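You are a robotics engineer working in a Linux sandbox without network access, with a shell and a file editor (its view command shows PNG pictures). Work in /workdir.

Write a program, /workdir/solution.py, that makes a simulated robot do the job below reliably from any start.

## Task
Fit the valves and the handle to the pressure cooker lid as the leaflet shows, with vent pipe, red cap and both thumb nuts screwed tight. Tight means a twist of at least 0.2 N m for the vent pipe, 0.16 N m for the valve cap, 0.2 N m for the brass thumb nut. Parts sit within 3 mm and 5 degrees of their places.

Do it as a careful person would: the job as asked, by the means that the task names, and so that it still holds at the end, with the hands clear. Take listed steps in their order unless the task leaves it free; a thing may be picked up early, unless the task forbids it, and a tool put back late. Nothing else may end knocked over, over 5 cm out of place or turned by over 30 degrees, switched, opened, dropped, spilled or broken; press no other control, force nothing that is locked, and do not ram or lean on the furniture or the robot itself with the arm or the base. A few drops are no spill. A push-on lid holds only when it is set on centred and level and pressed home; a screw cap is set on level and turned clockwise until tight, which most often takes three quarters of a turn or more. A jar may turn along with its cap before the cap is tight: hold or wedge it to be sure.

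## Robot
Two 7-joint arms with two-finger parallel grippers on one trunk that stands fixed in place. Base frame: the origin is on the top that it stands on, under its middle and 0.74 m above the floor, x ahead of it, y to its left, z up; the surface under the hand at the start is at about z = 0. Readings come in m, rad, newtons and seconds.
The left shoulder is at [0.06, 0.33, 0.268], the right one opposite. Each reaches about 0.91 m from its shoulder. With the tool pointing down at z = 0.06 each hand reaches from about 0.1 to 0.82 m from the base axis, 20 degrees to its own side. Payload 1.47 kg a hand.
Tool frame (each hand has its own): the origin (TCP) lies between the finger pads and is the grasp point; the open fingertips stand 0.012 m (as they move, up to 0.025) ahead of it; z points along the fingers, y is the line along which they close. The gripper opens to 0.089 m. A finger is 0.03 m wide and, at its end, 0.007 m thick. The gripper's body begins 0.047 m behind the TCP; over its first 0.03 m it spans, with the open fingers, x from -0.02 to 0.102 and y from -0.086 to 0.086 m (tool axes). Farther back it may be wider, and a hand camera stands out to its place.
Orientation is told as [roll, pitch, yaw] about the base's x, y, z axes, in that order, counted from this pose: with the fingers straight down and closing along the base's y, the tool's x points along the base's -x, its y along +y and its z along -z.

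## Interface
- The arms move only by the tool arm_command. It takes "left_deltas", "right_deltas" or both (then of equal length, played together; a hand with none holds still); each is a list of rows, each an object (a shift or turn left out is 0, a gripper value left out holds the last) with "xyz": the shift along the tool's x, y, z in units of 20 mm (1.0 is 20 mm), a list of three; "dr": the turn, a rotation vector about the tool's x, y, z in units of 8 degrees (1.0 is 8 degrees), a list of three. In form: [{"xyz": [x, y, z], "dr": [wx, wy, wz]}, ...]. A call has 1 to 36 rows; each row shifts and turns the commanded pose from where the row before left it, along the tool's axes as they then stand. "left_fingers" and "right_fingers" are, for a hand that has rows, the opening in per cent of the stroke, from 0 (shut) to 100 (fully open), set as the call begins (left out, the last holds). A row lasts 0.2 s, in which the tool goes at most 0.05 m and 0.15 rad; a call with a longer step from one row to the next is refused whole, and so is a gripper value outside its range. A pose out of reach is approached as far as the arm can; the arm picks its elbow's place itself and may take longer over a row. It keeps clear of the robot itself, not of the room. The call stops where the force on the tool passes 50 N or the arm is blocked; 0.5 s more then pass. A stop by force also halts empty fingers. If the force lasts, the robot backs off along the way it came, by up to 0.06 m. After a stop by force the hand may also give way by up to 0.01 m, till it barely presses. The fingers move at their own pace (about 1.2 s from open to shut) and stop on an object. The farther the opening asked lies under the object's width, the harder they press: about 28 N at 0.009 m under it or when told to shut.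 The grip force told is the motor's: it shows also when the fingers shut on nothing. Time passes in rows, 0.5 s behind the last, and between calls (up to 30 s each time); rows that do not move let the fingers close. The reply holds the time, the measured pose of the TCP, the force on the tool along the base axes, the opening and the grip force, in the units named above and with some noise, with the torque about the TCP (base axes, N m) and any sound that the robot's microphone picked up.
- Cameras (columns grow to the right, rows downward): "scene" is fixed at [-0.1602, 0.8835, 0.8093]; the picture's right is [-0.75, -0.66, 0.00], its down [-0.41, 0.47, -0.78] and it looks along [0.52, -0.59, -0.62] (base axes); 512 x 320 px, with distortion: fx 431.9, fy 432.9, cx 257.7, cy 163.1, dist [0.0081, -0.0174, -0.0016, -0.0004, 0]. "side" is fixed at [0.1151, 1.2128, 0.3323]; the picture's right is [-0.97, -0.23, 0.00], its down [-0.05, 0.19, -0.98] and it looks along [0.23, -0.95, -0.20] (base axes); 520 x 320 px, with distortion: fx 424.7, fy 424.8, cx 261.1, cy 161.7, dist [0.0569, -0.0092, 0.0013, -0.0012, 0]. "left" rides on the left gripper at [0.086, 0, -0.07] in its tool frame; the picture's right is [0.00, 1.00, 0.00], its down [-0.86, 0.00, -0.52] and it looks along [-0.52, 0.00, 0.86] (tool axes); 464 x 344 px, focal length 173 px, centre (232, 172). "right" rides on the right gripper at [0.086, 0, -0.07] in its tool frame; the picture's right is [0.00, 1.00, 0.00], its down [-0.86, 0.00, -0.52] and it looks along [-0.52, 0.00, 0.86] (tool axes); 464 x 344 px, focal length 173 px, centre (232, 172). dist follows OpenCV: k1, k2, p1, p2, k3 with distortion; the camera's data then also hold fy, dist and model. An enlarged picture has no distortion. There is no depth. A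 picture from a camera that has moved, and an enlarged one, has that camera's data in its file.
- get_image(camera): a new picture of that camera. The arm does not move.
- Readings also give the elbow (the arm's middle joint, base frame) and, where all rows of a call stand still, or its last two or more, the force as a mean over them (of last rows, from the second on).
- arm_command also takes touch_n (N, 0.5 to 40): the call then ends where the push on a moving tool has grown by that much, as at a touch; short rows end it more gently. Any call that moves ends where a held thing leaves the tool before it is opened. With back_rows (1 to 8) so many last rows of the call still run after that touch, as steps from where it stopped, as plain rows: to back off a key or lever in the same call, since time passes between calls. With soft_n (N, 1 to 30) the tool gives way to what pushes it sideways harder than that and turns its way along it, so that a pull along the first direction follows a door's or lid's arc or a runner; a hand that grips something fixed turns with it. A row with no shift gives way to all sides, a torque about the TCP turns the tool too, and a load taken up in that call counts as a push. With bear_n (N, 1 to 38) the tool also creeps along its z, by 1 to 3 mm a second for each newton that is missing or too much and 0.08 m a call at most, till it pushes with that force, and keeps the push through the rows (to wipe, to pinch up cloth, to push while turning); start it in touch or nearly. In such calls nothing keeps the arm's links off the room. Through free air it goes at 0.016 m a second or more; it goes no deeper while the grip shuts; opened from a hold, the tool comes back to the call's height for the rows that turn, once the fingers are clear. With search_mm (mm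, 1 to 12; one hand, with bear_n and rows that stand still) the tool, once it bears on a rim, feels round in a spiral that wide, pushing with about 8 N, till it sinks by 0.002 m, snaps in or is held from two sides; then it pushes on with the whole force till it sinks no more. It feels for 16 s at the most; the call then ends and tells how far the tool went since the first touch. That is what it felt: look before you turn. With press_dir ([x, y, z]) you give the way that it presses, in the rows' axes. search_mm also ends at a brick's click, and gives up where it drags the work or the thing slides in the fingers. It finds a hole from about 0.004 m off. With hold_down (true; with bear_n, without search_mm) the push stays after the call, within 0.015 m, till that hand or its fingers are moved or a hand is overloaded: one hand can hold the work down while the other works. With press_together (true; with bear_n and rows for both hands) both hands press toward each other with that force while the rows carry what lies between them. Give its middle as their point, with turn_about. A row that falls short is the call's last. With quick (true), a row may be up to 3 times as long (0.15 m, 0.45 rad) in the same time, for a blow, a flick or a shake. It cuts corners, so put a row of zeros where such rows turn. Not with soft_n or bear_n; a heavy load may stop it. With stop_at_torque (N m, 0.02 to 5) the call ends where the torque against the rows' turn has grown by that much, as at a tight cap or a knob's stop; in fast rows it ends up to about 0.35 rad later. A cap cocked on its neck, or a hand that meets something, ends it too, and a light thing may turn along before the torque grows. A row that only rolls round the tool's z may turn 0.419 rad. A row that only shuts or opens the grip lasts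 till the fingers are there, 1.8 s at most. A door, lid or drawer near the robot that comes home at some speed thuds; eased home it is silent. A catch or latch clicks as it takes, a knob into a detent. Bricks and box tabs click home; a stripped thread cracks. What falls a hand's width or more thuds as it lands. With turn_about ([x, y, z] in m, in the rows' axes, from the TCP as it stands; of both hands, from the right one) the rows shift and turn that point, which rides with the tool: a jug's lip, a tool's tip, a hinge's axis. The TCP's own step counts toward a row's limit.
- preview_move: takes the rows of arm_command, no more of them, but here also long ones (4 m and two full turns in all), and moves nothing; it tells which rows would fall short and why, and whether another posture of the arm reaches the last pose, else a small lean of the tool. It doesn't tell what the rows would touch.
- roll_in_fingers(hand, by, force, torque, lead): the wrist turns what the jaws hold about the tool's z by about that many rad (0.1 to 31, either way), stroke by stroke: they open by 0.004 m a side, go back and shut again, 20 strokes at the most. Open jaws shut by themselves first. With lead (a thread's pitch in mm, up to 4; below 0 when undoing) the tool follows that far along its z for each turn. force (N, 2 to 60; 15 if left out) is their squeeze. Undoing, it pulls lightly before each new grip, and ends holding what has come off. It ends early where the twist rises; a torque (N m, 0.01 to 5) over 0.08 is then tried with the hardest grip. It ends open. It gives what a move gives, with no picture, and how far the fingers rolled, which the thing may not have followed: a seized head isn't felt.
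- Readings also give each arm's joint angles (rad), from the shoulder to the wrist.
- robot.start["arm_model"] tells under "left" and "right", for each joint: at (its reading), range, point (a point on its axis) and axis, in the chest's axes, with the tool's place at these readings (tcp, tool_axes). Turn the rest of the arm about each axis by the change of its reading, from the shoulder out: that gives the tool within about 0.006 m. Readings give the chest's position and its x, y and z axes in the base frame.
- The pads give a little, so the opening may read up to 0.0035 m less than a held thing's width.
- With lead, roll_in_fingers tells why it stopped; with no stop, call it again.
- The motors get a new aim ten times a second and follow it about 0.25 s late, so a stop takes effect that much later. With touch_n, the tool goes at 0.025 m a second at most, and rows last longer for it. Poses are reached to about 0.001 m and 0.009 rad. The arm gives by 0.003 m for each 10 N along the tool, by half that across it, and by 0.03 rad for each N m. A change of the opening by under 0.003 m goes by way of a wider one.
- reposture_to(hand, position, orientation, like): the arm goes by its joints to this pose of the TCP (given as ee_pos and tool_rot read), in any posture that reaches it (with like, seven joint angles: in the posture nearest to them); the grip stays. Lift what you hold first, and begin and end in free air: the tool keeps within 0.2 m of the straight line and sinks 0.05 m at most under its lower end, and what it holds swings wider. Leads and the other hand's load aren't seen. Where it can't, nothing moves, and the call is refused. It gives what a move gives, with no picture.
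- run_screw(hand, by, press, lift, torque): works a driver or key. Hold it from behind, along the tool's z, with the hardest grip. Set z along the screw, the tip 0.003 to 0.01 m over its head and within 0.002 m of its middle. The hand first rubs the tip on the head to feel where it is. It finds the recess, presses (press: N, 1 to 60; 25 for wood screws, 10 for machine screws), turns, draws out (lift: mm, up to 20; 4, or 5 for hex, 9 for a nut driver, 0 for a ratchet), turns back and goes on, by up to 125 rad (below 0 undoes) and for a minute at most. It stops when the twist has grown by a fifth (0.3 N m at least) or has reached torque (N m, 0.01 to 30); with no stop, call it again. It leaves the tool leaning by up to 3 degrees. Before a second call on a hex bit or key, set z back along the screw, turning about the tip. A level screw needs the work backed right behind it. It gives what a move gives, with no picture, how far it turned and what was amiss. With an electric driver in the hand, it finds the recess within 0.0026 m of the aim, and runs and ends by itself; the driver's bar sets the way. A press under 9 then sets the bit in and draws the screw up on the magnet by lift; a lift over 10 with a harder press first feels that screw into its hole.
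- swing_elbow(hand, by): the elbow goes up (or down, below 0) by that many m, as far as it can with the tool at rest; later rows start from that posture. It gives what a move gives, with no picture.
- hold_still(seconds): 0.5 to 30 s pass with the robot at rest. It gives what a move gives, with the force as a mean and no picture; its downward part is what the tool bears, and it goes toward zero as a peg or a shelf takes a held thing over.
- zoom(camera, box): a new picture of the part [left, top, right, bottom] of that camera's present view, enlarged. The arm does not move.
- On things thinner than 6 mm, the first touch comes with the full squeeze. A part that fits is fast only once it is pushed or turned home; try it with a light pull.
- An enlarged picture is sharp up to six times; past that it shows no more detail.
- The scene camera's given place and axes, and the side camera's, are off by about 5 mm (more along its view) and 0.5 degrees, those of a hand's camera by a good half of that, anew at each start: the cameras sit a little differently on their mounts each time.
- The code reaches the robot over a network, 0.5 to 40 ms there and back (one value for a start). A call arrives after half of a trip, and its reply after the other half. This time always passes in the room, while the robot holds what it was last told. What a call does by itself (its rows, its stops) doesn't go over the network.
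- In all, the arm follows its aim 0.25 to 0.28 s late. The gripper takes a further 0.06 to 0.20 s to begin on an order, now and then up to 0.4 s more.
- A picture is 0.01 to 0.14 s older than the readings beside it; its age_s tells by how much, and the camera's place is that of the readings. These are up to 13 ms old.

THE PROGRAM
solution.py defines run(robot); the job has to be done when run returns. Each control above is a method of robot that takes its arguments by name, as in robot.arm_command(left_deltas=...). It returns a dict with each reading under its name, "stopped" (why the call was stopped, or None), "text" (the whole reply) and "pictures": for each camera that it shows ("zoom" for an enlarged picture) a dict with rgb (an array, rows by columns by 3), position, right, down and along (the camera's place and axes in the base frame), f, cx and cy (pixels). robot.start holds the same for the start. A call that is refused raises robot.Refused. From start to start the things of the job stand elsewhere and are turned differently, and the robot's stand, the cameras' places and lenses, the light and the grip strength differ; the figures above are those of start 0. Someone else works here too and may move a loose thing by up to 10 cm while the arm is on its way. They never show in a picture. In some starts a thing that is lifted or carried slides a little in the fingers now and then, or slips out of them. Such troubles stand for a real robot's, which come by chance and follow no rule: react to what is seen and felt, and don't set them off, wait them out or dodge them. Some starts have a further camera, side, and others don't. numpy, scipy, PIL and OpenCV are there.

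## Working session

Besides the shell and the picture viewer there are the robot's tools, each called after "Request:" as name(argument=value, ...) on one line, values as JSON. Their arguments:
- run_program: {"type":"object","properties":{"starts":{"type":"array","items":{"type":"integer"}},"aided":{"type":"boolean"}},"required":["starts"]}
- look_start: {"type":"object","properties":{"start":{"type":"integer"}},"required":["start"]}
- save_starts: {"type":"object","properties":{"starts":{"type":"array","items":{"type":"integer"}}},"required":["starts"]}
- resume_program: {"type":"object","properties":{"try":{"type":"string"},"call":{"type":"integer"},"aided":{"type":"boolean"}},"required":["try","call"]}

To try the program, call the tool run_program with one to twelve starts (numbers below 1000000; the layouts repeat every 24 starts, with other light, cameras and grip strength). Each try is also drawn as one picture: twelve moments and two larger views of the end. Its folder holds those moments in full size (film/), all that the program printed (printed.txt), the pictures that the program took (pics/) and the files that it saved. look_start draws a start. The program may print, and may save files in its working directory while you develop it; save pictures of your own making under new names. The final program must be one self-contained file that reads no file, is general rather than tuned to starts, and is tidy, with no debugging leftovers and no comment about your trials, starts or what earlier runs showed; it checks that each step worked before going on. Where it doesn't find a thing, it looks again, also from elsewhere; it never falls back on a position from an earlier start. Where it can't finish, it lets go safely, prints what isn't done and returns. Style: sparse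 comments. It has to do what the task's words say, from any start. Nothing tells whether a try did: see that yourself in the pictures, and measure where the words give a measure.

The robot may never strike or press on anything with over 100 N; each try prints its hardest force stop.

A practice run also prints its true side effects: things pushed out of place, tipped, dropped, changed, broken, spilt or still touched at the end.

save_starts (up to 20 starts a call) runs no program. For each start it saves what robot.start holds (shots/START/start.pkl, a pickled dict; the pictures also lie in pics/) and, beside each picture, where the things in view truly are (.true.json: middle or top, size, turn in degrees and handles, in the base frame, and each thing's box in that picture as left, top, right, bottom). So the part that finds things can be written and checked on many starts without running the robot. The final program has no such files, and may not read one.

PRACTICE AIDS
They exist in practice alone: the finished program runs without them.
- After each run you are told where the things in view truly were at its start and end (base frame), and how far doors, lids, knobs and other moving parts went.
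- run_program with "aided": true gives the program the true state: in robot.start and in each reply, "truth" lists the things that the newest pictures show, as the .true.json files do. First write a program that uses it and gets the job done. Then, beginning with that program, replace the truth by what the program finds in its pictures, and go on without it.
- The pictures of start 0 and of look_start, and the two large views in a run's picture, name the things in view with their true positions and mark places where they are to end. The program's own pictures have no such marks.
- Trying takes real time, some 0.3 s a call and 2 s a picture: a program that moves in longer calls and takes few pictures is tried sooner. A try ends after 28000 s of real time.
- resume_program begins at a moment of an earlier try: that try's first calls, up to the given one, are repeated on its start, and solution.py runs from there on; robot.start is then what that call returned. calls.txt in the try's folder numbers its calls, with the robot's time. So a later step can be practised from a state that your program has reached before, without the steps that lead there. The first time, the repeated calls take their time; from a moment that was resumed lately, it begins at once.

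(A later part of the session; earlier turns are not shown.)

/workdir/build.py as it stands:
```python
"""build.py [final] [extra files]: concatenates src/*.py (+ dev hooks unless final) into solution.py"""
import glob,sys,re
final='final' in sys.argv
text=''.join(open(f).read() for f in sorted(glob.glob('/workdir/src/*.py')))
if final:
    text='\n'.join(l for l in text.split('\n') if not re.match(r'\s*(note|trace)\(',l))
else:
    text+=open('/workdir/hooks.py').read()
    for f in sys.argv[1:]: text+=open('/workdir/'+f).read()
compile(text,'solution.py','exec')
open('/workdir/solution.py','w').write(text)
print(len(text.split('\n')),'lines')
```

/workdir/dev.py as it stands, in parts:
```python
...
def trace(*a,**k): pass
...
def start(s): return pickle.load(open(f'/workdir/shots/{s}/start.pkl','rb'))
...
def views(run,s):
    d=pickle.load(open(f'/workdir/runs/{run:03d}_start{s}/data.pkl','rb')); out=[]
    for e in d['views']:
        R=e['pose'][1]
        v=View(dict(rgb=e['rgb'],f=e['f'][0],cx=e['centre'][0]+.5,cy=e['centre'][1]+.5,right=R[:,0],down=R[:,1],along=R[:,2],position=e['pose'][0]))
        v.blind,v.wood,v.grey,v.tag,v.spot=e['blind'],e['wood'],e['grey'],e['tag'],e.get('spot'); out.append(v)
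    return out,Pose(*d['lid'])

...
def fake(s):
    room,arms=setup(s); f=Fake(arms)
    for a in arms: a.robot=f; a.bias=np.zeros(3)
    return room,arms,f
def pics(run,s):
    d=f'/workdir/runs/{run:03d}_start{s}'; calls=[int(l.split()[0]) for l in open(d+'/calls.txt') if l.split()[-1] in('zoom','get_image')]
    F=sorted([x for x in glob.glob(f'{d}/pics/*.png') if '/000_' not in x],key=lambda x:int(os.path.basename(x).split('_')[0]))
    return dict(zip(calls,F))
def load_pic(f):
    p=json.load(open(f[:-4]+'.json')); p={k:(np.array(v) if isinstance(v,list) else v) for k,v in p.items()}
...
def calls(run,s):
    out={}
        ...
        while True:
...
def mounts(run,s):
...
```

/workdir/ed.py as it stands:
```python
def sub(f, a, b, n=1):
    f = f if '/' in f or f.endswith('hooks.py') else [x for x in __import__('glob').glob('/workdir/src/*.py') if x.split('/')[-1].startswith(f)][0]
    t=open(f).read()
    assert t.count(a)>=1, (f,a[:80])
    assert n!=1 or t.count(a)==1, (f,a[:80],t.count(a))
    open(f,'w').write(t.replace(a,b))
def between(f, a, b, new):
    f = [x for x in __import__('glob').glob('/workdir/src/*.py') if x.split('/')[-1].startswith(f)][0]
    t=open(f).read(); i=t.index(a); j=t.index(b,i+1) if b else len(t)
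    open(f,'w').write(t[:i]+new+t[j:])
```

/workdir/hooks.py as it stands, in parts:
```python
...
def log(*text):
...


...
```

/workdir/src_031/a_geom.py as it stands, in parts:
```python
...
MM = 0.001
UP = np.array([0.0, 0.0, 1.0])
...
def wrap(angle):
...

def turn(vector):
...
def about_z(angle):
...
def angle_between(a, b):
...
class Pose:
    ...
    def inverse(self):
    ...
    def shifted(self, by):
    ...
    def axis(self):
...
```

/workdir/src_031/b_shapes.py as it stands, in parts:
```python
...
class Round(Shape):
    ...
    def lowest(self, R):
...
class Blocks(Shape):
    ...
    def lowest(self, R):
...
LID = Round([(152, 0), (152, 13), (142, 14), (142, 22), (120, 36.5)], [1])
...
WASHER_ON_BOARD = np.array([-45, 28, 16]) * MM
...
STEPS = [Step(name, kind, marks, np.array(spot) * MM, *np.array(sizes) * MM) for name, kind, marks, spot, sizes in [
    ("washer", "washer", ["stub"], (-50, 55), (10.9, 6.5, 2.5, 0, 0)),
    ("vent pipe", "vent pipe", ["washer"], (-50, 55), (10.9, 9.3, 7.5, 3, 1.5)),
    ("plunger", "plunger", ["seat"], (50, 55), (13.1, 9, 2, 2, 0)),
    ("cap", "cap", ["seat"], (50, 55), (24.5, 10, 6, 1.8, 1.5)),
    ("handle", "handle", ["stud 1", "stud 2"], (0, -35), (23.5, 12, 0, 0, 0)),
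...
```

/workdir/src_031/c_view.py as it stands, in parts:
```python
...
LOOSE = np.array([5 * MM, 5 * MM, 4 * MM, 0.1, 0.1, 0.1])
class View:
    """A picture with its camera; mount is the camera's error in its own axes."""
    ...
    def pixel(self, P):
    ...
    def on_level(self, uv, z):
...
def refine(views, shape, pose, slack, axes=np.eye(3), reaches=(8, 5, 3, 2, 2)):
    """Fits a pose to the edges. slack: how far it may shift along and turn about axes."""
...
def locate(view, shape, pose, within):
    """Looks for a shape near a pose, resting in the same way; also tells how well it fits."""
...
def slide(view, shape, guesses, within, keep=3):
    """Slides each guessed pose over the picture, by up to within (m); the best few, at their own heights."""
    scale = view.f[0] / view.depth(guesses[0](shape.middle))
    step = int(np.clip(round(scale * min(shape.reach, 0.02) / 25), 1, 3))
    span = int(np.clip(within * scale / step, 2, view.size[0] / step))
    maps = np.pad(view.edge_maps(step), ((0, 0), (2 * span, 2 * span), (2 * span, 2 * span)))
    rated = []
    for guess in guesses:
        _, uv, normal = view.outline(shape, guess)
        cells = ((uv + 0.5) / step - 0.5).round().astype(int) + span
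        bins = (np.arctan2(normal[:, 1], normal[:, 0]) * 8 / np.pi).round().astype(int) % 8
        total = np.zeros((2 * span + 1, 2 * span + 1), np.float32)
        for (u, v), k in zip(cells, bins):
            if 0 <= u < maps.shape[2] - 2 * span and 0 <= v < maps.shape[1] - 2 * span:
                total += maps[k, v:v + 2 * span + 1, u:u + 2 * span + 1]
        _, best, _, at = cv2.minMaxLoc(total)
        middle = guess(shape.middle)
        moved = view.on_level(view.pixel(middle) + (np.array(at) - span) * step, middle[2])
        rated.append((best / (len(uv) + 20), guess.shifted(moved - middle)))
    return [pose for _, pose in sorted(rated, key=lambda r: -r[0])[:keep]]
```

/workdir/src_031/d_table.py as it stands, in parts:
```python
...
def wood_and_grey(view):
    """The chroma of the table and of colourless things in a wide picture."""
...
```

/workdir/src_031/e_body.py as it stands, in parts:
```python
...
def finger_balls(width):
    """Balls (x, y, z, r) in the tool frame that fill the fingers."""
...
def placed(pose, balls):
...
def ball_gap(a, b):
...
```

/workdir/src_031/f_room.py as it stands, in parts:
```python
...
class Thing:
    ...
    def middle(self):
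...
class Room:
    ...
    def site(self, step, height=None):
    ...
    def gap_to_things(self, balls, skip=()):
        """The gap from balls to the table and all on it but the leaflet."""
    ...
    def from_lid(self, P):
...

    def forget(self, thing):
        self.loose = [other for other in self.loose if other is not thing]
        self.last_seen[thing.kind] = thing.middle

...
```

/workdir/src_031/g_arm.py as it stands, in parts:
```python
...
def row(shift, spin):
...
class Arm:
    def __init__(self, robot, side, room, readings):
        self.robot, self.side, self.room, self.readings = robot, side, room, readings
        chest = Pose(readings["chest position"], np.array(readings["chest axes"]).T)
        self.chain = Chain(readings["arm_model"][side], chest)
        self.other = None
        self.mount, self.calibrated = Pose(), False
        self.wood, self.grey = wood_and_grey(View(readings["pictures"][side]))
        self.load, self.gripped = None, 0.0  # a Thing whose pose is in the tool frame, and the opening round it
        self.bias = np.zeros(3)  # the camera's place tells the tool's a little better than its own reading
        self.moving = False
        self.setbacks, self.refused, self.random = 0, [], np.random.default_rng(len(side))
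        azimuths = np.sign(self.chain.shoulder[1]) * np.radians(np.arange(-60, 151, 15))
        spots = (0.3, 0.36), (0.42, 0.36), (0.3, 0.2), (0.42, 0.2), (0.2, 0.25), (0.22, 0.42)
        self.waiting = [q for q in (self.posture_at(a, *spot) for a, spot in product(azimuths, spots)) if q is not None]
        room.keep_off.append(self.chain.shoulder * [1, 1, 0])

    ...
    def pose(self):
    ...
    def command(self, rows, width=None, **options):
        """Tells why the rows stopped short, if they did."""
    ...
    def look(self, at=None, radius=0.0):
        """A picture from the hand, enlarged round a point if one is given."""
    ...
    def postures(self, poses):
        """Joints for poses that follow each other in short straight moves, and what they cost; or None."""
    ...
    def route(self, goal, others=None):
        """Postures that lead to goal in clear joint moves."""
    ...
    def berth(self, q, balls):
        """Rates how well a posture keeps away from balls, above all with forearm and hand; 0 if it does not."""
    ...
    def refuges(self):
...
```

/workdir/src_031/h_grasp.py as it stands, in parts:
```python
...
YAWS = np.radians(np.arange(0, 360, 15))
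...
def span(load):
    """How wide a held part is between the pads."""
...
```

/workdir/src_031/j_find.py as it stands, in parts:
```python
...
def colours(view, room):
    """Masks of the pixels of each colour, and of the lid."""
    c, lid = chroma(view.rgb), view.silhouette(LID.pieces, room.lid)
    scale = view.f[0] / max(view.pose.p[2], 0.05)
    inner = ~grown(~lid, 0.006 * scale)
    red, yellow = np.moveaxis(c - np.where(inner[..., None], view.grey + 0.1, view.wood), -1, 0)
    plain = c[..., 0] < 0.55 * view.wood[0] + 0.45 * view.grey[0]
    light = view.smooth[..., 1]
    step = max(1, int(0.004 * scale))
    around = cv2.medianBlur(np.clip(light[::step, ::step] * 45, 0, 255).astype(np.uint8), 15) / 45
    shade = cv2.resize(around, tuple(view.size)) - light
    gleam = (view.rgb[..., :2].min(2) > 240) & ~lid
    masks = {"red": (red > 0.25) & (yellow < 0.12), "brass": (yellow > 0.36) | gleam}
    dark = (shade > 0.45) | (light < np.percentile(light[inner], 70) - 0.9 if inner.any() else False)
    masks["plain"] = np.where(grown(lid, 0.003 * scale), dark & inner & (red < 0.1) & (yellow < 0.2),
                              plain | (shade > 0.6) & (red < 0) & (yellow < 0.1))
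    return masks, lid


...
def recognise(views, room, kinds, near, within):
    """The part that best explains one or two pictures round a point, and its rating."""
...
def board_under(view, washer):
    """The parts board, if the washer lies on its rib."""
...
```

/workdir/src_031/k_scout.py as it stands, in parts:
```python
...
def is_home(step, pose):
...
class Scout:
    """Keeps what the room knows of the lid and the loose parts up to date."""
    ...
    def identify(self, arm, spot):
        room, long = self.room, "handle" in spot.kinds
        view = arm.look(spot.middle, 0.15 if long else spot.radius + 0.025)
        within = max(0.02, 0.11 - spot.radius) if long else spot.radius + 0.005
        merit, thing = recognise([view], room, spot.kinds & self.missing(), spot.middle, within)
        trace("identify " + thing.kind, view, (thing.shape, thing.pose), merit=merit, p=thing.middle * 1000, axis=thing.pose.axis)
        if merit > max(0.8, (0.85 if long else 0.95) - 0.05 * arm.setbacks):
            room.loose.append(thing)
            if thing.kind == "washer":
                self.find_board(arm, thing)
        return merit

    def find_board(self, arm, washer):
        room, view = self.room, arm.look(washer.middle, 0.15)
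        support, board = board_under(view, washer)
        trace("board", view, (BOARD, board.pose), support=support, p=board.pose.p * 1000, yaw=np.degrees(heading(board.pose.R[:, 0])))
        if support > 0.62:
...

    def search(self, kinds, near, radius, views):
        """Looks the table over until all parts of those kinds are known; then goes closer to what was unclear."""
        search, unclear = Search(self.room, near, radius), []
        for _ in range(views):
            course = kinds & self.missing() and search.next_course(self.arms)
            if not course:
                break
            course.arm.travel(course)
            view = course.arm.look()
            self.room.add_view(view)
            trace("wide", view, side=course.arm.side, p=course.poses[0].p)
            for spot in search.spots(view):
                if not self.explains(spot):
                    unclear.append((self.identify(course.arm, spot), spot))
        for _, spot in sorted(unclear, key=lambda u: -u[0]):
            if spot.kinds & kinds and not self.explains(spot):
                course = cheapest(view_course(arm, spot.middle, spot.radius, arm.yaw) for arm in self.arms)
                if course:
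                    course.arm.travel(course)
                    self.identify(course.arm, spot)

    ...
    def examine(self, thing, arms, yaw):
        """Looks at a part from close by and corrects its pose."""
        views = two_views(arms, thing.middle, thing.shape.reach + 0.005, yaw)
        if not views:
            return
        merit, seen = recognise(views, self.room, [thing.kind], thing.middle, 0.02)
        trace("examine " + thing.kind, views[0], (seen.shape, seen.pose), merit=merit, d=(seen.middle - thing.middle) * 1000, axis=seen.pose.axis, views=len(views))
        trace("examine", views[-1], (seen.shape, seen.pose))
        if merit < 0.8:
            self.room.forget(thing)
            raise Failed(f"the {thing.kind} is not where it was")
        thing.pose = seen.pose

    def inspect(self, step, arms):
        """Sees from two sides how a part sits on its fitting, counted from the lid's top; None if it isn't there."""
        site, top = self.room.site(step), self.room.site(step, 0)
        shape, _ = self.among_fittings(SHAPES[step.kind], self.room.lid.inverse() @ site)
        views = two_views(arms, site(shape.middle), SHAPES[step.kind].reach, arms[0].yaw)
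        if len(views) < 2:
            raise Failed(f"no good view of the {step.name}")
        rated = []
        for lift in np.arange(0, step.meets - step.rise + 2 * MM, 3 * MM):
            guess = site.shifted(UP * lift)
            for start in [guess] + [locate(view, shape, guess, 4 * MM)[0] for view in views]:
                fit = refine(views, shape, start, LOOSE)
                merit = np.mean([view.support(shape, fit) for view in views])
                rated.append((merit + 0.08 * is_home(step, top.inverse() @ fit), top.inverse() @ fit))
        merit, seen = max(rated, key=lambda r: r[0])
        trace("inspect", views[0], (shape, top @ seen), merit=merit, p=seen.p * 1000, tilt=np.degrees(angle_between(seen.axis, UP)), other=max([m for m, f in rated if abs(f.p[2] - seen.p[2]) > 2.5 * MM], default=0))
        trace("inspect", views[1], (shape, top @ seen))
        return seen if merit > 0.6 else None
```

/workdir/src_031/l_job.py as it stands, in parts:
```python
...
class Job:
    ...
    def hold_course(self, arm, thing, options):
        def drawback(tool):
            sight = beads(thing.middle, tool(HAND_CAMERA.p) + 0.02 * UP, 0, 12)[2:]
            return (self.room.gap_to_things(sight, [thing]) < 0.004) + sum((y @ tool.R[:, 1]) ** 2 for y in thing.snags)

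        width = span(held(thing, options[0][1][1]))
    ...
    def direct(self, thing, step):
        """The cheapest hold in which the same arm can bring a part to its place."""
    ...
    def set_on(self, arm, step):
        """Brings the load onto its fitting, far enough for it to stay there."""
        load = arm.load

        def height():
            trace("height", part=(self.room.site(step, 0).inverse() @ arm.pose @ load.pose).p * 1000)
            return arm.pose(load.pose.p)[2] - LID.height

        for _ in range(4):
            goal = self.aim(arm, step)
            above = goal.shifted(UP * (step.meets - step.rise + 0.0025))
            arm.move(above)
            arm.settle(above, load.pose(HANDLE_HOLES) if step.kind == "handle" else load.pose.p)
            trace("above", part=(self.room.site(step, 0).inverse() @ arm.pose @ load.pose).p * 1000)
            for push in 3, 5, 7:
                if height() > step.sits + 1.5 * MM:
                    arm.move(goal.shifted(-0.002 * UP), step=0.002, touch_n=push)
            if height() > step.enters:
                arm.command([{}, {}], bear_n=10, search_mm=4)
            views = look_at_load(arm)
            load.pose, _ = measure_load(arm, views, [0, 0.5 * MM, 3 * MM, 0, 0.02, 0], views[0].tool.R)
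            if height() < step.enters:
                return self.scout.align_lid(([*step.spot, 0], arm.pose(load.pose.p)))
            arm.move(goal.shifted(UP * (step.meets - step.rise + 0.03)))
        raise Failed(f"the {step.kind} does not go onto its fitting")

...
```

```bash
cd /workdir && cat > e.py <<'E'
from ed import *
sub('j', '''    masks = {"red": (red > 0.25) & (yellow < 0.12), "brass": (yellow > 0.36) | gleam}
''', '''    masks = {"red": (c[..., 0] > view.wood[0] + 0.25) & (c[..., 1] < view.wood[1] + 0.12),
             "brass": (yellow > 0.36) | gleam}
''')
between('k_s', '''            if thing.kind == "washer":
                self.find_board(arm, thing)''', '    def search(', '''            if thing.kind == "washer":
                support, board = board_under(arm.look(thing.middle, 0.15), thing)
                if support > 0.62:
                    room.set_board(board)
                    thing.pose = board.pose @ Pose(WASHER_ON_BOARD)
        return merit

''')
sub('k_s', '''        thing.pose = seen.pose

''', '''        thing.pose = seen.pose
        if thing.kind == "washer" and self.room.on_rib(thing):
            self.room.set_board(board_under(views[-1], thing)[1])

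''')
sub('f', '''    def forget(self, thing):''', '''    def on_rib(self, washer):
        level = abs(washer.pose.p[2] - WASHER_ON_BOARD[2]) < 2.5 * MM and washer.pose.axis[2] > 0.999
        return level and self.from_lid(washer.middle) > LID.radius + 0.02

    def set_board(self, board):
        self.loose = [thing for thing in self.loose if thing.kind != "board"] + [board]

    def forget(self, thing):''')
between('k_s', '''        rated = []
        for lift in np.arange(0, step.meets''', '''        trace("inspect", views[0]''', '''
        def rated(guess):
            fit = refine(views, shape, guess, LOOSE)
            seen = top.inverse() @ fit
            return np.mean([view.support(shape, fit) for view in views]) + 0.08 * is_home(step, seen), seen

        plumb = [site.shifted(UP * lift) for lift in np.arange(0, step.meets - step.rise + 2 * MM, 3 * MM)]
        found = [locate(view, shape, guess, 4 * MM)[0] for view, guess in product(views, plumb)]
        merit, seen = max(map(rated, plumb + found), key=lambda r: r[0])
        if not is_home(step, seen):
            cocked = [guess @ Pose(R=turn(about_z(a) @ [0.4, 0, 0])) for guess, a in product(plumb[::-2], YAWS[::3])]
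            merit, seen = max((merit, seen), *map(rated, cocked), key=lambda r: r[0])
''')
sub('k_s', ''', other=max([m for m, f in rated if abs(f.p[2] - seen.p[2]) > 2.5 * MM], default=0))''', ')')
sub('l', '''            if height() > step.enters:
                arm.command''', '''            if height() > step.enters and step.kind != "washer":  # a washer would tilt in the fingers
                arm.command''')
E
PYTHONPATH=. python3 e.py && cat > t27.py <<'E'
from dev import *
import k_dummy
E
cat > t27.py <<'E'
from dev import *
import re
s=107
P=pics(31,s); C=calls(31,s); M=mounts(31,s)
W={side:wood_and_grey(View(load_pic(f'runs/031_start{s}/pics/000_{side}.png'))) for side in ('left','right')}
def view(k):
    v=View(load_pic(P[k]),M[C[k][1]]); v.wood,v.grey=W[C[k][1]]; return v
room=Room(); 
for ks,lid in ((107,110),(386.05,-162.78,131.26)),((116,119),(382.74,-163.74,132.05)),((214,217),(383.35,-164.35,131.82)),((223,226),(383.35,-164.35,131.82)):
    room.lid=Pose([lid[0]*MM,lid[1]*MM,0],about_z(np.radians(lid[2])))
    vs=[view(k) for k in ks]
    two_views=lambda *a: vs
    import dev; dev.two_views=two_views
    class A: yaw=0
    t0=time.time(); seen=Scout(room,[A]).inspect(STEPS[0],[A])
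    print(ks, seen and (seen.p*1000, np.degrees(angle_between(seen.axis,UP))), time.time()-t0)
    m,th=recognise(vs,room,['washer'],room.site(STEPS[0],0.008).p,0.02); print('   rec',m,th.middle*1000,th.pose.axis)
E
python3 t27.py
```

```text
(107, 110) (array([0.099, 2.025, 7.458]), np.float64(24.372889571295932)) 2.5792174339294434
   rec 1.2260519817507394 [ 376.578 -237.824   44.852] [0.492 0.175 0.853]
(116, 119) (array([-0.032,  0.481,  6.982]), np.float64(31.143330682830374)) 2.602454423904419
   rec 1.2402318964019803 [ 375.98  -237.725   44.814] [0.487 0.179 0.855]
(214, 217) (array([ 0.317, -0.414,  5.479]), np.float64(24.286505348642542)) 2.5589284896850586
   rec 1.0662752097234014 [ 376.978 -237.07    44.933] [0.498 0.178 0.849]
(223, 226) (array([0.304, 0.065, 6.765]), np.float64(30.79087573423896)) 2.6874969005584717
   rec 1.2454544016179296 [ 376.334 -237.757   44.836] [0.491 0.172 0.854]
```

```bash
cd /workdir && grep -E "^ +\[(2[5-9][0-9]|30[0-9])\]" runs/031_start106/log.txt | grep -v -E "examine $|inspect|hold_st" | sed -E 's/ F=.*M=\[[^]]*\]//; s/ +/ /g' | cut -c1-150 | head -50; echo; grep -E "^ +\[(30[0-9]|31[0-9])\]" runs/031_start103/log.txt | sed -E 's/ F=.*M=\[[^]]*\]//; s/ +/ /g' | cut -c1-420 | head -24
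```

```text
 [250] t=385 r arm_comma {'right_fingers': 39.21348314606742} p=[ 302.88 -161.64 71.3 ] w=34.7
 [251] t=386 r arm_comma {} p=[ 302.38 -162.24 141.1 ] w=34.7
 [252] t=387 r reposture {} p=[ 394.08 -182.84 146.3 ] w=34.7
 [255] t=390 r reposture {} p=[ 266.08 -243.49 145.79] w=34.7
 [257] align d=[-1.64 -1.29 0. ] turn=0.0 p=[ 376.6 -161.26 0. ] yaw=131.76
 [257] ===== step=handle real=579
 [258] t=397 l reposture {} p=[465.43 220.84 199.78] w=88.8
 [259] t=399 r reposture {} p=[235.48 -76.79 175.88] w=34.7
 [260] t=401 r reposture {} p=[ 74.48 70.91 172.28] w=34.7
 [263] t=404 l reposture {} p=[465.13 221.24 360.18] w=88.8
 [264] t=406 r reposture {} p=[192.62 101.63 172.32] w=34.7
 [266] examine handle merit=1.16 d=[-1.92 0.75 0. ] axis=[ 0. -0. 1.] views=2
 [266] plan side=right cost=1.6 place=direct
 [266] BLOCKED 
 [267] t=418 r reposture {} p=[ 270.43 -118.45 359.9 ] w=34.7
 [267] SETBACK why=the left arm can't make way
 [268] t=421 r reposture {} p=[ 404.73 -153.05 256.5 ] w=34.7
 [270] lid rim=0.86 support=0.88 p=[ 378.08 -161.6 0. ] yaw=132.12
 [271] t=429 r reposture {} p=[342.95 5.99 220.11] w=34.7
 [272] t=431 r reposture {} p=[205.85 133.59 172.51] w=34.7
 [275] t=436 l reposture {} p=[354.73 199.54 410.28] w=88.8
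 [276] t=438 l reposture {} p=[214.63 486.04 420.38] w=88.8
 [277] t=441 r reposture {} p=[ 51.99 86.43 172.95] w=34.7
 [279] examine handle merit=1.16 d=[-0.23 0.69 0. ] axis=[ 0. -0. 1.] views=2
 [279] plan side=right cost=1.87 place=direct
 [279] BLOCKED 
 [280] t=460 r reposture {} p=[ 185.86 -148.3 234.69] w=34.7
 [281] t=462 r reposture {} p=[ 271.66 -117.8 359.99] w=34.7
 [281] SETBACK why=the left arm can't make way
 [282] t=465 r reposture {} p=[ 415.56 -283.3 366.19] w=34.7
 [283] t=467 r reposture {} p=[ 421.96 -541. 359.49] w=34.7
 [284] t=468 l reposture {} p=[347.73 252.64 292.98] w=88.8
 [285] t=470 l reposture {} p=[172.43 48.64 133.58] w=88.8
 [286] t=473 l reposture {} p=[334.03 153.24 211.88] w=88.8
 [287] t=474 l reposture {} p=[345.83 -95.46 330.98] w=88.8
 [288] t=476 l reposture {} p=[ 362.63 -187.76 256.78] w=88.8
 [290] lid rim=0.97 support=0.86 p=[ 377.66 -163.08 0. ] yaw=130.71
 [291] t=486 l reposture {} p=[134.99 -15.39 321.66] w=88.8
 [292] t=487 l reposture {} p=[228.49 -8.09 335.06] w=88.8
 [293] t=489 l reposture {} p=[444.69 133.21 403.06] w=88.8
 [294] t=491 l reposture {} p=[316.39 189.51 363.56] w=88.8
 [295] t=493 l reposture {} p=[215.39 485.71 420.36] w=88.8
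 [296] t=494 r reposture {} p=[ 479.26 -259.2 296.59] w=34.7
 [297] t=496 r reposture {} p=[336.86 -13.9 232.39] w=34.7
 [298] t=499 r reposture {} p=[ 73.36 72.9 172.69] w=34.7
 [301] t=504 l reposture {} p=[330.29 363.91 414.16] w=88.8
 [302] t=506 l reposture {} p=[346.89 168.01 389.86] w=88.8
 [303] t=507 l reposture {} p=[409.39 98.71 388.76] w=88.8
 [304] t=509 l reposture {} p=[423.99 119.11 360.26] w=88.8
 [305] t=510 r reposture {} p=[190.42 103.56 172.58] w=34.7

 [300] t=443 l reposture {} p=[ -10.89 -154.36 99.47] w=89.2
 [302] examine nut merit=1.14 d=[0.57 0.3 0. ] axis=[ 0. -0. 1.] views=2
 [302] examine 
 [302] plan side=right cost=4.14 place=[ 0.36 -0.36 0. ]
 [303] t=459 l reposture {} p=[ 72.55 -51.68 125.55] w=89.2
 [304] t=461 l reposture {} p=[217.65 6.82 332.15] w=89.2
 [305] t=463 l reposture {} p=[424.25 120.32 360.55] w=89.2
 [306] t=465 r reposture {} p=[ 374.72 -281.01 160.25] w=33.2
 [307] t=467 r reposture {} p=[ 148.92 -135.91 126.55] w=33.2
 [307] REFUSED right it found no way there; nothing moved from=[ 148.92 -135.91 126.55] q=[ 0.98 -0.41 0.03 2.72 0.14 1.22 0.68] to=[ -17.38 -243.09 100.39] q=[ 1.91 -0.53 0. 2.95 0.2 1.34 0.23] w=33 other=[ 0.56 -0.19 -0.03 1.87 -0.01 1.47 0.94] gaps=[357. 414. 156. 26. 326. 83. 60. 880. 57. 86. 348. 19. 31. 368. 12. 32. 39. 416. 240.]
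 [308] t=468 r reposture {} p=[ 43.12 -167.61 112.55] w=33.2
 [308] REFUSED right it found no way there; nothing moved from=[ 43.12 -167.61 112.55] q=[ 1.42 -0.47 0.04 2.83 0.18 1.28 0.45] to=[ -17.38 -243.09 100.39] q=[ 1.91 -0.53 0. 2.95 0.2 1.34 0.23] w=33 other=[ 0.56 -0.19 -0.03 1.87 -0.01 1.47 0.94] gaps=[357. 414. 156. 26. 326. 83. 60. 880. 57. 86. 348. 19. 31. 368. 12. 32. 39. 416. 240.]
 [309] t=470 r reposture {} p=[ 5.72 -201.71 106.25] w=33.2
 [309] REFUSED right it found no way there; nothing moved from=[ 5.72 -201.71 106.25] q=[ 1.65 -0.5 0.04 2.89 0.2 1.31 0.33] to=[ -17.38 -243.09 100.39] q=[ 1.91 -0.53 0. 2.95 0.2 1.34 0.23] w=33 other=[ 0.56 -0.19 -0.03 1.87 -0.01 1.47 0.94] gaps=[357. 414. 156. 26. 326. 83. 60. 880. 57. 86. 348. 19. 31. 368. 12. 32. 39. 416. 240.]
 [309] BLOCKED 
 [309] REFUSED right it found no way there; nothing moved from=[ 5.72 -201.71 106.25] q=[ 1.65 -0.5 0.04 2.89 0.2 1.31 0.33] to=[ -17.38 -243.09 100.39] q=[ 1.91 -0.53 0. 2.95 0.2 1.34 0.23] w=33 other=[ 0.56 -0.19 -0.03 1.87 -0.01 1.47 0.94] gaps=[ 357. 414. 156. 26. 326. 83. 60. -120. 57. 86. 348. 19. 31. 368. 12. 32. 39. 416. 240.]
 [310] t=471 r reposture {} p=[ -7.38 -220.81 103.55] w=33.2
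 [310] REFUSED right it found no way there; nothing moved from=[ -7.38 -220.81 103.55] q=[ 1.72 -0.52 0.09 2.92 0.22 1.33 0.26] to=[ -17.38 -243.09 100.39] q=[ 1.91 -0.53 0. 2.95 0.2 1.34 0.23] w=33 other=[ 0.56 -0.19 -0.03 1.87 -0.01 1.47 0.94] gaps=[ 357. 414. 156. 26. 326. 83. 60. -120. 57. 86. 348. 19. 31. 368. 12. 32. 39. 416. 240.]
 [311] t=472 r reposture {} p=[ -12.28 -231.51 102.15] w=33.2
 [311] REFUSED right it found no way there; nothing moved from=[ -12.28 -231.51 102.15] q=[ 1.76 -0.53 0.1 2.93 0.24 1.34 0.22] to=[ -17.38 -243.09 100.39] q=[ 1.91 -0.53 0. 2.95 0.2 1.34 0.23] w=33 other=[ 0.56 -0.19 -0.03 1.87 -0.01 1.47 0.94] gaps=[ 357. 414. 156. 26. 326. 83. 60. -120. 57. 86. 348. 19. 31. 368. 12. 32. 39. 416. 240.]
 [311] SETBACK why=refused: it found no way there; nothing moved
 [312] t=474 r reposture {} p=[ 118.42 -101.21 164.75] w=33.2
 [313] t=476 r reposture {} p=[ 339.92 -136.61 256.95] w=33.2
 [315] lid rim=0.96 support=0.91 p=[ 312.85 -151.79 0. ] yaw=129.65
```

```bash
cd /workdir && cat > t28.py <<'E'
from dev import *
room,arms,f=fake(10); C=calls(31,106); L,R=arms
for n in 266,267:
    R.readings.update({k:v for k,v in C[n][4].items() if 'joint' in k or 'ee_pos' in k or 'tool_rot' in k or 'width' in k})
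    job=Job.__new__(Job); job.room,job.arms=room,arms
    R.calibrated=True; L.calibrated=False
    h=[t for t in room.loose if t.kind=='handle'][0]
    room.loose=[t for t in room.loose if t.kind in('handle','nut','weight','board')]
    c=job.direct(h,STEPS[4]); print(n,'left q',L.q,'course',c.arm.side,c.cost,c.postures[1])
    balls=np.vstack([R.balls(q) for q in c.postures])
    print('now',L.berth(L.q,balls),ball_gap(L.balls(),balls))
    for q in L.refuges():
        if L.berth(q,balls):
            try: r=len(L.route(q,R.balls()))
            except Blocked: r='blocked'
            print(q,round(ball_gap(L.balls(q),balls),4),round(L.berth(q,balls),3),L.berth(q,R.balls()),r)
E
python3 t28.py 2>&1 | head -50; sed -n 1,127p src/e_body.py | grep -n -B1 -A32 "^class Chain"
```

```text
266 left q [ 0.25  -0.195  0.012  1.873  0.002  1.463  1.6  ] course right 1.5896535066703463 [1.454 0.322 0.    2.17  0.    0.65  2.641]
now False 0.006679251892475164
[ 0.786 -0.193  0.     1.87   0.     1.465  1.6  ] 0.0417 0.118 False 1
[ 0.786 -0.132  0.     2.27   0.     1.003  1.6  ] 0.0417 0.09 False 1
267 left q [ 0.25  -0.197  0.01   1.874  0.002  1.463  1.599] course right 1.5896535066703463 [1.454 0.322 0.    2.17  0.    0.65  2.641]
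now False 0.006679251892475164
[ 0.786 -0.193  0.     1.87   0.     1.465  1.599] 0.0417 0.118 False 1
[ 0.786 -0.132  0.     2.27   0.     1.003  1.599] 0.0417 0.09 False 1
63-
64:class Chain:
65-    """The kinematics of an arm."""
66-
67-    def __init__(self, model, chest):
68-        self.at, self.range = np.array(model["at"]), np.array(model["range"])
69-        self.points, self.axes = chest(model["point"]), unit(np.array(model["axis"]) @ chest.R.T)
70-        self.tool = chest @ Pose(model["tcp"], Rotation.from_matrix(np.array(model["tool_axes"]).T).as_matrix())
71-        self.cross = np.array([np.cross(np.eye(3), a) for a in self.axes])
72-        self.shoulder, self.sense = self.points[0], np.sign(self.axes[6] @ self.tool.axis)
73-        foot = self.shoulder * [1, 1, 0]
74-        self.column = np.vstack([beads(foot + 0.02 * UP, foot + 0.28 * UP, 0.05, 11),
75-                                 beads(foot + [0.013, 0, 0.02], foot + [0.013, 0, 0.065], 0.05, 3),
76-                                 [[*(foot - 0.03 * UP), 0.072], [*(foot + [-0.075, 0, 0.03]), 0.035]]])
77-        self.turret = np.array([[*(self.shoulder + 0.05 * UP), 0.14]])
78-
79-    def forward(self, q):
80-        """The tool's pose, and a point on each joint's axis and its direction."""
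81-        a = (np.asarray(q) - self.at)[:, None, None]
82-        turns = np.eye(3) + np.sin(a) * self.cross + (1 - np.cos(a)) * self.cross @ self.cross
83-        R, t, points, axes = np.eye(3), np.zeros(3), [], []
84-        for point, axis, step in zip(self.points, self.axes, turns):
85-            points.append(R @ point + t)
86-            axes.append(R @ axis)
87-            R = R @ step
88-            t = points[-1] - R @ point
89-        return Pose(t, R) @ self.tool, np.array(points), np.array(axes)
90-
91-    def inverse(self, goal, q=None, swivel=0.0):
92-        """Joints for a tool pose, near q or else with the elbow up; None if there are none."""
93-        away = goal.p - 0.247 * goal.axis - self.shoulder
94-        if np.linalg.norm(away) > 0.725:
95-            return None
96-        if q is None:
```

```bash
cd /workdir && cat > e.py <<'E'
from ed import *
sub('g', "(0.2, 0.25), (0.22, 0.42)\n", "(0.2, 0.25), (0.22, 0.42), (0.54, 0.3)\n")
E
PYTHONPATH=. python3 e.py; python3 t28.py 2>&1 | head -20; sed -n 96,127p src/e_body.py; cat stress.py; python3 -c "
import pickle; s=pickle.load(open('shots/0/start.pkl','rb')); print(s['arm_model']['left']['range'])"
```

```text
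266 left q [ 0.25  -0.195  0.012  1.873  0.002  1.463  1.6  ] course right 1.5896535066703463 [1.454 0.322 0.    2.17  0.    0.65  2.641]
now False 0.006679251892475164
[1.048 0.212 0.    1.573 0.    1.357 1.6  ] 0.0394 0.086 False 1
[ 0.786 -0.193  0.     1.87   0.     1.465  1.6  ] 0.0417 0.118 False 1
[ 0.786 -0.132  0.     2.27   0.     1.003  1.6  ] 0.0417 0.09 False 1
[0.786 0.212 0.    1.573 0.    1.357 1.6  ] 0.0386 0.154 0.12679077332084937 1
267 left q [ 0.25  -0.197  0.01   1.874  0.002  1.463  1.599] course right 1.5896535066703463 [1.454 0.322 0.    2.17  0.    0.65  2.641]
now False 0.006679251892475164
[1.048 0.212 0.    1.573 0.    1.357 1.599] 0.0394 0.086 False 1
[ 0.786 -0.193  0.     1.87   0.     1.465  1.599] 0.0417 0.118 False 1
[ 0.786 -0.132  0.     2.27   0.     1.003  1.599] 0.0417 0.09 False 1
[0.786 0.212 0.    1.573 0.    1.357 1.599] 0.0386 0.154 0.11442449692017291 1
        if q is None:
            far = np.linalg.norm(away[:2])
            q = [np.sign(self.axes[0, 2]) * heading(away), 3 * far - 1.3, swivel, 3.6 - 3.3 * far, 0, 0.9, 0]
            q[6] = self.spin_for(q, goal)
        q, free = np.array(q, float), [0, 1, 3, 4, 5, 6]
        for _ in range(30):
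            pose, points, axes = self.forward(q)
            error = np.r_[goal.p - pose.p, 0.3 * cv2.Rodrigues(goal.R @ pose.R.T)[0].ravel()]
            if np.linalg.norm(error) < 3e-4:
                q = wrap(q)
                return q if ((q > self.range[:, 0] + 0.05) & (q < self.range[:, 1] - 0.05)).all() else None
            J = np.vstack([np.cross(axes, pose.p - points).T, 0.3 * axes.T])[:, free]
            step = J.T @ np.linalg.solve(J @ J.T + 1e-4 * np.eye(6), error)
            q[free] += step * min(1, 0.5 / np.abs(step).max())
        return None

    def spin_for(self, q, goal):
        return self.sense * heading(self.forward(q)[0].R.T @ goal.R[:, 0])

    def links(self, q):
        """The tool's pose and balls for the upper arm and for the forearm."""
        pose, (shoulder, _, upper, elbow, wrist, _, flange), axes = self.forward(q)
        up, out = unit(upper - shoulder), axes[4] * np.sign(axes[4] @ (wrist - elbow))
        axes = axes * np.sign(axes[0, 2])
        bend, root = shoulder + 0.07 * axes[1], wrist - 0.24 * out
        upper_arm = [beads(bend, bend + 0.1 * up, 0.052, 3), beads(shoulder + 0.16 * up, elbow, 0.052, 4)]
        forearm = [beads(elbow - 0.065 * axes[3], root - 0.04 * axes[3], 0.05, 3),
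                   beads(root, wrist - 0.12 * out, 0.046, 3),
                   beads(wrist - 0.09 * out - 0.04 * axes[5], wrist - 0.06 * axes[5], 0.042, 3),
                   beads(wrist, flange - 0.097 * pose.axis, 0.044, 3)]
        return pose, np.vstack(upper_arm), np.vstack(forearm)

"""stress.py LO HI: whole job on a fake robot; seeds >= 24 move and topple parts"""
exec(open('/workdir/dev.py').read())
from multiprocessing import Pool
import traceback
LOG=[]
def trace(tag,*a,**k):
    if tag in('SETBACK','BLOCKED'): LOG.append(k.get('why','blocked'))
    if tag=='plan' and not isinstance(k['place'],str): LOG.append('via')
class Stub:
    def __init__(s,arm): s.tool=arm.pose; s.pose=arm.pose@HAND_CAMERA
class Bot:
    class Refused(Exception): pass
    def __init__(s,arms): s.arms={a.side:a for a in arms}; s.n=0; s.span=0
    def reading(s,a,q,pose):
        return {a.side+'_joint angles':q,a.side+'_ee_pos':pose.p,a.side+'_tool_rot':Rotation.from_matrix(pose.R@TOOL_DOWN).as_euler('xyz'),a.side+'_contact_force':[0,0,0],'stopped':None}
    def reposture_to(s,hand,position,orientation,like):
        s.n+=1; a=s.arms[hand]
        if min(ball_gap(a.balls(q),a.other.balls()) for q in a.between(a.q,np.array(like)))<0.012: LOG.append('CLOSE')
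        return s.reading(a,like,Pose(position,Rotation.from_euler('xyz',orientation).as_matrix()@TOOL_DOWN))
    def hold_still(s,seconds): return {}
    def arm_command(s,**k):
        side='left' if 'left_deltas' in k else 'right'; a=s.arms[side]; pose=a.pose; q=a.q
        for r in k[side+'_deltas']:
            pose=pose@Pose(np.array(r.get('xyz',[0,0,0]))*0.02,turn(np.array(r.get('dr',[0,0,0]))*np.radians(8)))
            q2=a.chain.inverse(pose,q); q=q if q2 is None else q2
        out=s.reading(a,q,pose)
        if side+'_fingers' in k: w=k[side+'_fingers']/100*STROKE; out[side+'_gripper_width']=w if w else s.span
        return out
Arm.look=lambda s,at=None,r=0: Stub(s)
locate=lambda v,shape,pose,w:(pose,1)
measure_load=lambda arm,*a:(arm.load.pose,1)
follow_load=lambda *a:True
Scout.sight=lambda s,arm,name,view=None:(s.room.on_lid[name][1].p,(s.room.lid@s.room.on_lid[name][1]).p)
def _examine(s,thing,arms,yaw):
    if len(two_views(arms,thing.middle,thing.shape.reach+0.005,yaw))<2: LOG.append('oneview')
Scout.examine=_examine
def _inspect(s,step,arms):
    site=s.room.site(step)
    if len(two_views(arms,site(SHAPES[step.kind].middle),SHAPES[step.kind].reach,arms[0].yaw))<2: raise Failed('no good view')
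    return Pose(UP*step.rise) if step.name in s.done else None
Scout.inspect=_inspect
def _find_lid(s):
    c=cheapest(a.best(viewpoints(s.room.lid(UP*LID.height),np.array((-0.03,0,0.22))),a.width) for a in s.arms)
    if c: c.arm.travel(c)
Scout.find_lid=_find_lid
def _search(s,kinds,*a): s.room.loose+= [t for t in s.lost if t.kind in kinds]; s.lost.clear()
Scout.search=_search
_grasp=Job.grasp
def grasp(s,course,thing):
    course.arm.robot.span=span(held(thing,course.poses[1])); _grasp(s,course,thing)
Job.grasp=grasp
_plan=Job.plan
def plan(s,thing,step):
    try: return _plan(s,thing,step)
    except Failed: s.scout.lost.append(thing); LOG.append(f'[{thing.kind} {stance(thing.pose)} at {(thing.middle*1000).round()}]'); raise
Job.plan=plan
_set_on=Job.set_on
def set_on(s,arm,step):
    lid=s.room.lid; _set_on(s,arm,step); s.room.lid=lid; s.scout.done.add(step.name)
Job.set_on=set_on
def _tighten(s): s.height=s.step.rise; return True
Wrench.tighten=_tighten
def world(seed):
    room,arms=setup(seed%24); job=Job.__new__(Job); job.room,job.arms,job.tightened=room,arms,set(); job.scout=Scout(room,arms); job.scout.done=set(); job.scout.lost=[]
    bot=Bot(arms); rnd=np.random.default_rng(seed)
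    for a in arms: a.robot=bot; a.bias=np.zeros(3); a.calibrated=True
    for th in room.loose:
        if th.kind in('board','washer'): continue
        th.pose=squared(th.kind,th.pose); th.pose.p[2]-=min(0,th.pose.p[2]+th.shape.lowest(th.pose.R))
    for th in room.loose:
        if seed<24 or th.kind=='board' or rnd.random()>0.4: continue
        for _ in range(50):
            R=about_z(rnd.uniform(0,7))
            if th.kind!='washer' and rnd.random()<0.35:
                R=R@(turn([np.pi/2,0,0]) if th.kind=='handle' else about_y(np.pi/2*(1+(th.kind in('cap','nut') and rnd.random()<0.4))))
            p=th.middle+about_z(rnd.uniform(0,7))@[rnd.uniform(0.04,0.1),0,0]; pose=Pose(p-R@th.shape.middle,R); pose.p[2]=-th.shape.lowest(R)
            B=np.c_[pose(th.shape.corners)+UP*0.003,np.zeros(len(th.shape.corners))]
            gap=min(s.distance(q.inverse()(B[:,:3])).min() for s,q in room.solids([th]))
            if gap>0.015 and room.on_table(B[:,:3],0.03).all() and room.gap_to_leaflet(B)>0.03 and ball_gap(B,np.vstack([MAST]+[a.chain.column for a in arms]))>0.02:
                th.pose=pose; break
    return job,bot
def one(seed):
    LOG.clear(); t0=time.time(); job,bot=world(seed); res='ok'
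    try:
        for step in STEPS:
            n=len(LOG); job.persist(job.fit,step,tries=4)
            if LOG[n:]: LOG.insert(n,step.name[:6].upper())
        job.stand_clear()
    except Failed as e: res=f'FAILED {step.name}'
    except Exception: res=traceback.format_exc()[-600:]
    text=[]
    for l in LOG:
        if not text or text[-1]!=l: text.append(l)
    return f'{seed} {res} n={bot.n} {time.time()-t0:.0f}s '+'; '.join(text)[:260]
if __name__=='__main__':
    seeds=range(int(sys.argv[1]),int(sys.argv[2])) if sys.argv[1]!='s' else list(map(int,sys.argv[2:]))
    for line in Pool(2).imap(one,seeds): print(line,flush=True)
[[-3.05433, 3.05433], [-2.02458, 2.05949], [-3.05433, 3.05433], [-0.05236, 3.15905], [-3.05433, 3.05433], [-1.65806, 3.10669], [-3.05433, 3.05433]]
```

```bash
cd /workdir && cat t6.py | head -30; python3 t6.py 31 2>&1 | cut -c1-200 | tail -30; python3 build.py final; python3 chk.py; for n in $(python3 chk.py | grep long | tr -dc '0-9 '); do sed -n ${n}p solution.py; done
```

```text
from dev import *
import re
for s in (17,22,1,3,12,5,15,19,0,9,7,23):
    C=calls(21,s); L=open(f'runs/021_start{s}/log.txt').read()
    steps=[(int(a),b) for a,b in re.findall(r'\[(\d+)\] ===== step=(.*?) real',L)]
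    out={}
    for n,(k,side,ctl,arg,r) in C.items():
        if ctl=='arm_command' and abs(arg.get('stop_at_torque',0)-0.28)<0.001:
            st=[b for a,b in steps if a<=n][-1]
            prev=C[n-1][4]; dy=wrap(prev[side+'_tool_rot'][2]-r[side+'_tool_rot'][2])
            out.setdefault(st[:8],[]).append(f"{n}:{'S' if r['stopped'] else '-'} M{r[side+'_moment'][2]:.2f} a{dy:.2f} f{r[side+'_finger_force']:.0f}")
    print(s)
    for k,v in out.items(): print('   ',k,' | '.join(v[:6]))
    cap 229:S M0.05 a0.08 f24
    first th 381:S M-0.10 a0.25 f24
    second t 450:S M0.00 a0.09 f24
5
    vent pip 182:S M-0.09 a0.04 f28
    cap 333:S M0.01 a0.04 f28
    first th 437:S M-0.06 a0.46 f28
15
    vent pip 214:S M-0.09 a0.12 f26
    cap 294:S M-0.25 a0.24 f27
    first th 457:S M-0.09 a0.06 f27
19
    vent pip 170:S M-0.07 a0.22 f28
    cap 264:S M-0.07 a0.55 f28
    first th 394:S M-0.03 a0.20 f28
0
    vent pip 212:S M0.04 a0.21 f28
    cap 336:S M-0.27 a0.31 f28
    first th 479:S M-0.02 a0.86 f28
    second t 611:- M0.01 a1.00 f28 | 618:- M0.03 a1.00 f28 | 623:- M0.08 a1.00 f28 | 630:- M0.07 a1.01 f28 | 632:- M0.10 a1.00 f28 | 773:- M0.00 a1.01 f28
9
    vent pip 143:S M-0.06 a0.47 f28
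7
    vent pip 144:S M-0.05 a0.67 f24
    cap 238:S M0.02 a0.44 f24
    first th 391:S M-0.05 a0.26 f24
23
    vent pip 150:- M0.15 a1.00 f22 | 155:- M0.19 a1.00 f22 | 160:- M0.16 a1.00 f22 | 165:- M0.04 a1.00 f22 | 167:- M0.14 a1.00 f22 | 249:- M0.12 a1.00 f22
    cap 342:S M-0.19 a0.15 f22
    first th 500:S M-0.07 a0.10 f22
2161 lines
undefined set()
unused {'run'}
attrs? {'Refused', 'enters', 'fun', '_replace', 'pitch', 'sits', 'meets'}
long [434, 906, 1201, 1574, 1956]
    shift = np.linalg.solve(sum(across) + 0.002 * np.eye(3), sum(a @ (v.pose.p - middle) for a, v in zip(across, views)))
        stopped = self.command([{}] + [row(UP * sink / count, UP * angle / count)] * count, width, stop_at_torque=torque)
Grip = namedtuple("Grip", "span foot top tips")  # width and heights of the band for the pads; heights for the fingertips
    return pose.shifted(view.on_level(view.pixel(middle), middle[2] - pose.p[2] + level - shape.lowest(pose.R)) - middle)
        if self.room.gap_to_things(placed(goal.shifted(-1.5 * MM * UP), finger_balls(round(span(load), 3))), [thing]) < 0.5 * MM:
```

```bash
cd /workdir && cat > t6.py <<'E'
from dev import *
import re
run=int(sys.argv[1])
for d in sorted(glob.glob(f'runs/{run:03d}_*')):
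    s=int(d.split('start')[1]); C=calls(run,s); L=open(d+'/log.txt').read()
    steps=[(int(a),b) for a,b in re.findall(r'\[(\d+)\] ===== step=(.*?) real',L)]
    out={}
    for n,(k,side,ctl,arg,r) in C.items():
        T=arg.get('stop_at_torque',0)
        if ctl=='arm_command' and 0.2<T<0.3:
            st=[b for a,b in steps if a<=n][-1]
            prev=C[n-1][4]; dy=wrap(prev[side+'_tool_rot'][2]-r[side+'_tool_rot'][2])
            out.setdefault(st[:4],[]).append(f"{'S' if r['stopped'] else '-'}{T:.2f} a{dy:.2f} f{r[side+'_finger_force']:.0f}")
    print(s,' '.join(f"{k}[{'|'.join(v[:6])}]" for k,v in out.items()))
E
python3 t6.py 31; grep -h "STOP\|stopped" runs/031_start100/log.txt | grep "torque" | tail -2 | cut -c1-420
```

```text
100 vent[S0.28 a0.02 f28] cap[S0.28 a0.05 f28] firs[S0.28 a0.19 f28] seco[S0.28 a0.18 f28]
101 vent[S0.28 a0.31 f28] cap[S0.28 a0.17 f29] firs[S0.28 a0.43 f28] seco[S0.28 a0.48 f28]
102 vent[S0.28 a0.49 f20] cap[S0.28 a0.25 f20] firs[S0.28 a0.39 f20] seco[S0.28 a0.26 f20]
103 vent[S0.28 a0.12 f26] cap[S0.28 a0.41 f27] firs[S0.28 a0.61 f27] seco[S0.28 a0.37 f27]
104 vent[S0.28 a0.30 f27] cap[S0.28 a0.22 f28] firs[S0.28 a0.17 f28] seco[S0.28 a0.15 f28]
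105 vent[S0.28 a0.41 f20] cap[S0.28 a0.10 f20] firs[S0.28 a0.49 f20] seco[S0.28 a0.48 f20]
106 vent[S0.28 a0.30 f28] cap[S0.28 a0.36 f28] firs[S0.28 a0.08 f27] seco[S0.28 a0.06 f28]
107 
108 vent[S0.28 a0.24 f28] cap[S0.28 a0.10 f28] firs[S0.28 a0.23 f28] seco[S0.28 a0.47 f28]
109 vent[S0.28 a0.21 f28] cap[S0.28 a0.18 f28] firs[S0.28 a0.09 f28] seco[S0.28 a0.56 f28]
110 vent[S0.28 a0.07 f28] cap[S0.28 a0.36 f28] firs[S0.28 a0.15 f28] seco[S0.28 a0.14 f28]
111 vent[S0.28 a0.14 f23] cap[S0.28 a0.23 f23] firs[S0.28 a0.49 f23] seco[S0.28 a0.59 f22]
   [441] t=752 l arm_comma {'stop_at_torque': 0.12, 'left_fingers': 23.93258426966292} p=[ 331.75 -153.78   73.53] w=25.6 F=[0.4, 0.9, 0.5] M=[-0.01, -0.04, 0.05] stopped in row 8 (left hand): the torque grew by the amount asked; the commanded pose is now the measured one
   [443] t=758 l arm_comma {'stop_at_torque': 0.27999999999999997, 'left_fingers': 0.0} p=[ 332.95 -155.08   74.53] w=24.9 F=[0.3, -0.6, 0.1] M=[0.04, 0.02, -0.12] stopped in row 8 (left hand): the torque grew by the amount asked; the commanded pose is now the measured one
```

```bash
cd /workdir && cat > e.py <<'E'
from ed import *
sub('c', '''    shift = np.linalg.solve(sum(across) + 0.002 * np.eye(3), sum(a @ (v.pose.p - middle) for a, v in zip(across, views)))
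    return refine(views, shape, pose.shifted(shift), LOOSE)''', '''    misses = sum(a @ (view.pose.p - middle) for a, view in zip(across, views))
    return refine(views, shape, pose.shifted(np.linalg.solve(sum(across) + 0.002 * np.eye(3), misses)), LOOSE)''')
sub('g', '''        stopped = self.command([{}] + [row(UP * sink / count, UP * angle / count)] * count, width, stop_at_torque=torque)
''', '''        rows = [{}] + [row(UP * sink / count, UP * angle / count)] * count
        stopped = self.command(rows, width, stop_at_torque=torque)
''')
sub('h', '''Grip = namedtuple("Grip", "span foot top tips")  # width and heights of the band for the pads; heights for the fingertips
''', '''# the width and the heights of the band for the pads, and heights for the fingertips
Grip = namedtuple("Grip", "span foot top tips")
''')
sub('j', '''    return pose.shifted(view.on_level(view.pixel(middle), middle[2] - pose.p[2] + level - shape.lowest(pose.R)) - middle)
''', '''    height = middle[2] - pose.p[2] + level - shape.lowest(pose.R)
    return pose.shifted(view.on_level(view.pixel(middle), height) - middle)
''')
sub('l', '''        if self.room.gap_to_things(placed(goal.shifted(-1.5 * MM * UP), finger_balls(round(span(load), 3))), [thing]) < 0.5 * MM:
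''', '''        deeper = placed(goal.shifted(-1.5 * MM * UP), finger_balls(round(span(load), 3)))
        if self.room.gap_to_things(deeper, [thing]) < 0.5 * MM:
''')
sub('l', '''            return (self.room.gap_to_things(sight, [thing]) < 0.004) + sum((y @ tool.R[:, 1]) ** 2 for y in thing.snags)
''', '''            hidden = self.room.gap_to_things(sight, [thing]) < 0.004
            return hidden + sum((line @ tool.R[:, 1]) ** 2 for line in thing.snags)
''')
E
PYTHONPATH=. python3 e.py; python3 build.py final; python3 chk.py; python3 build.py
```

```text
2166 lines
undefined set()
unused {'run'}
attrs? {'Refused', 'sits', 'fun', 'meets', 'enters', '_replace', 'pitch'}
long []
2257 lines
```

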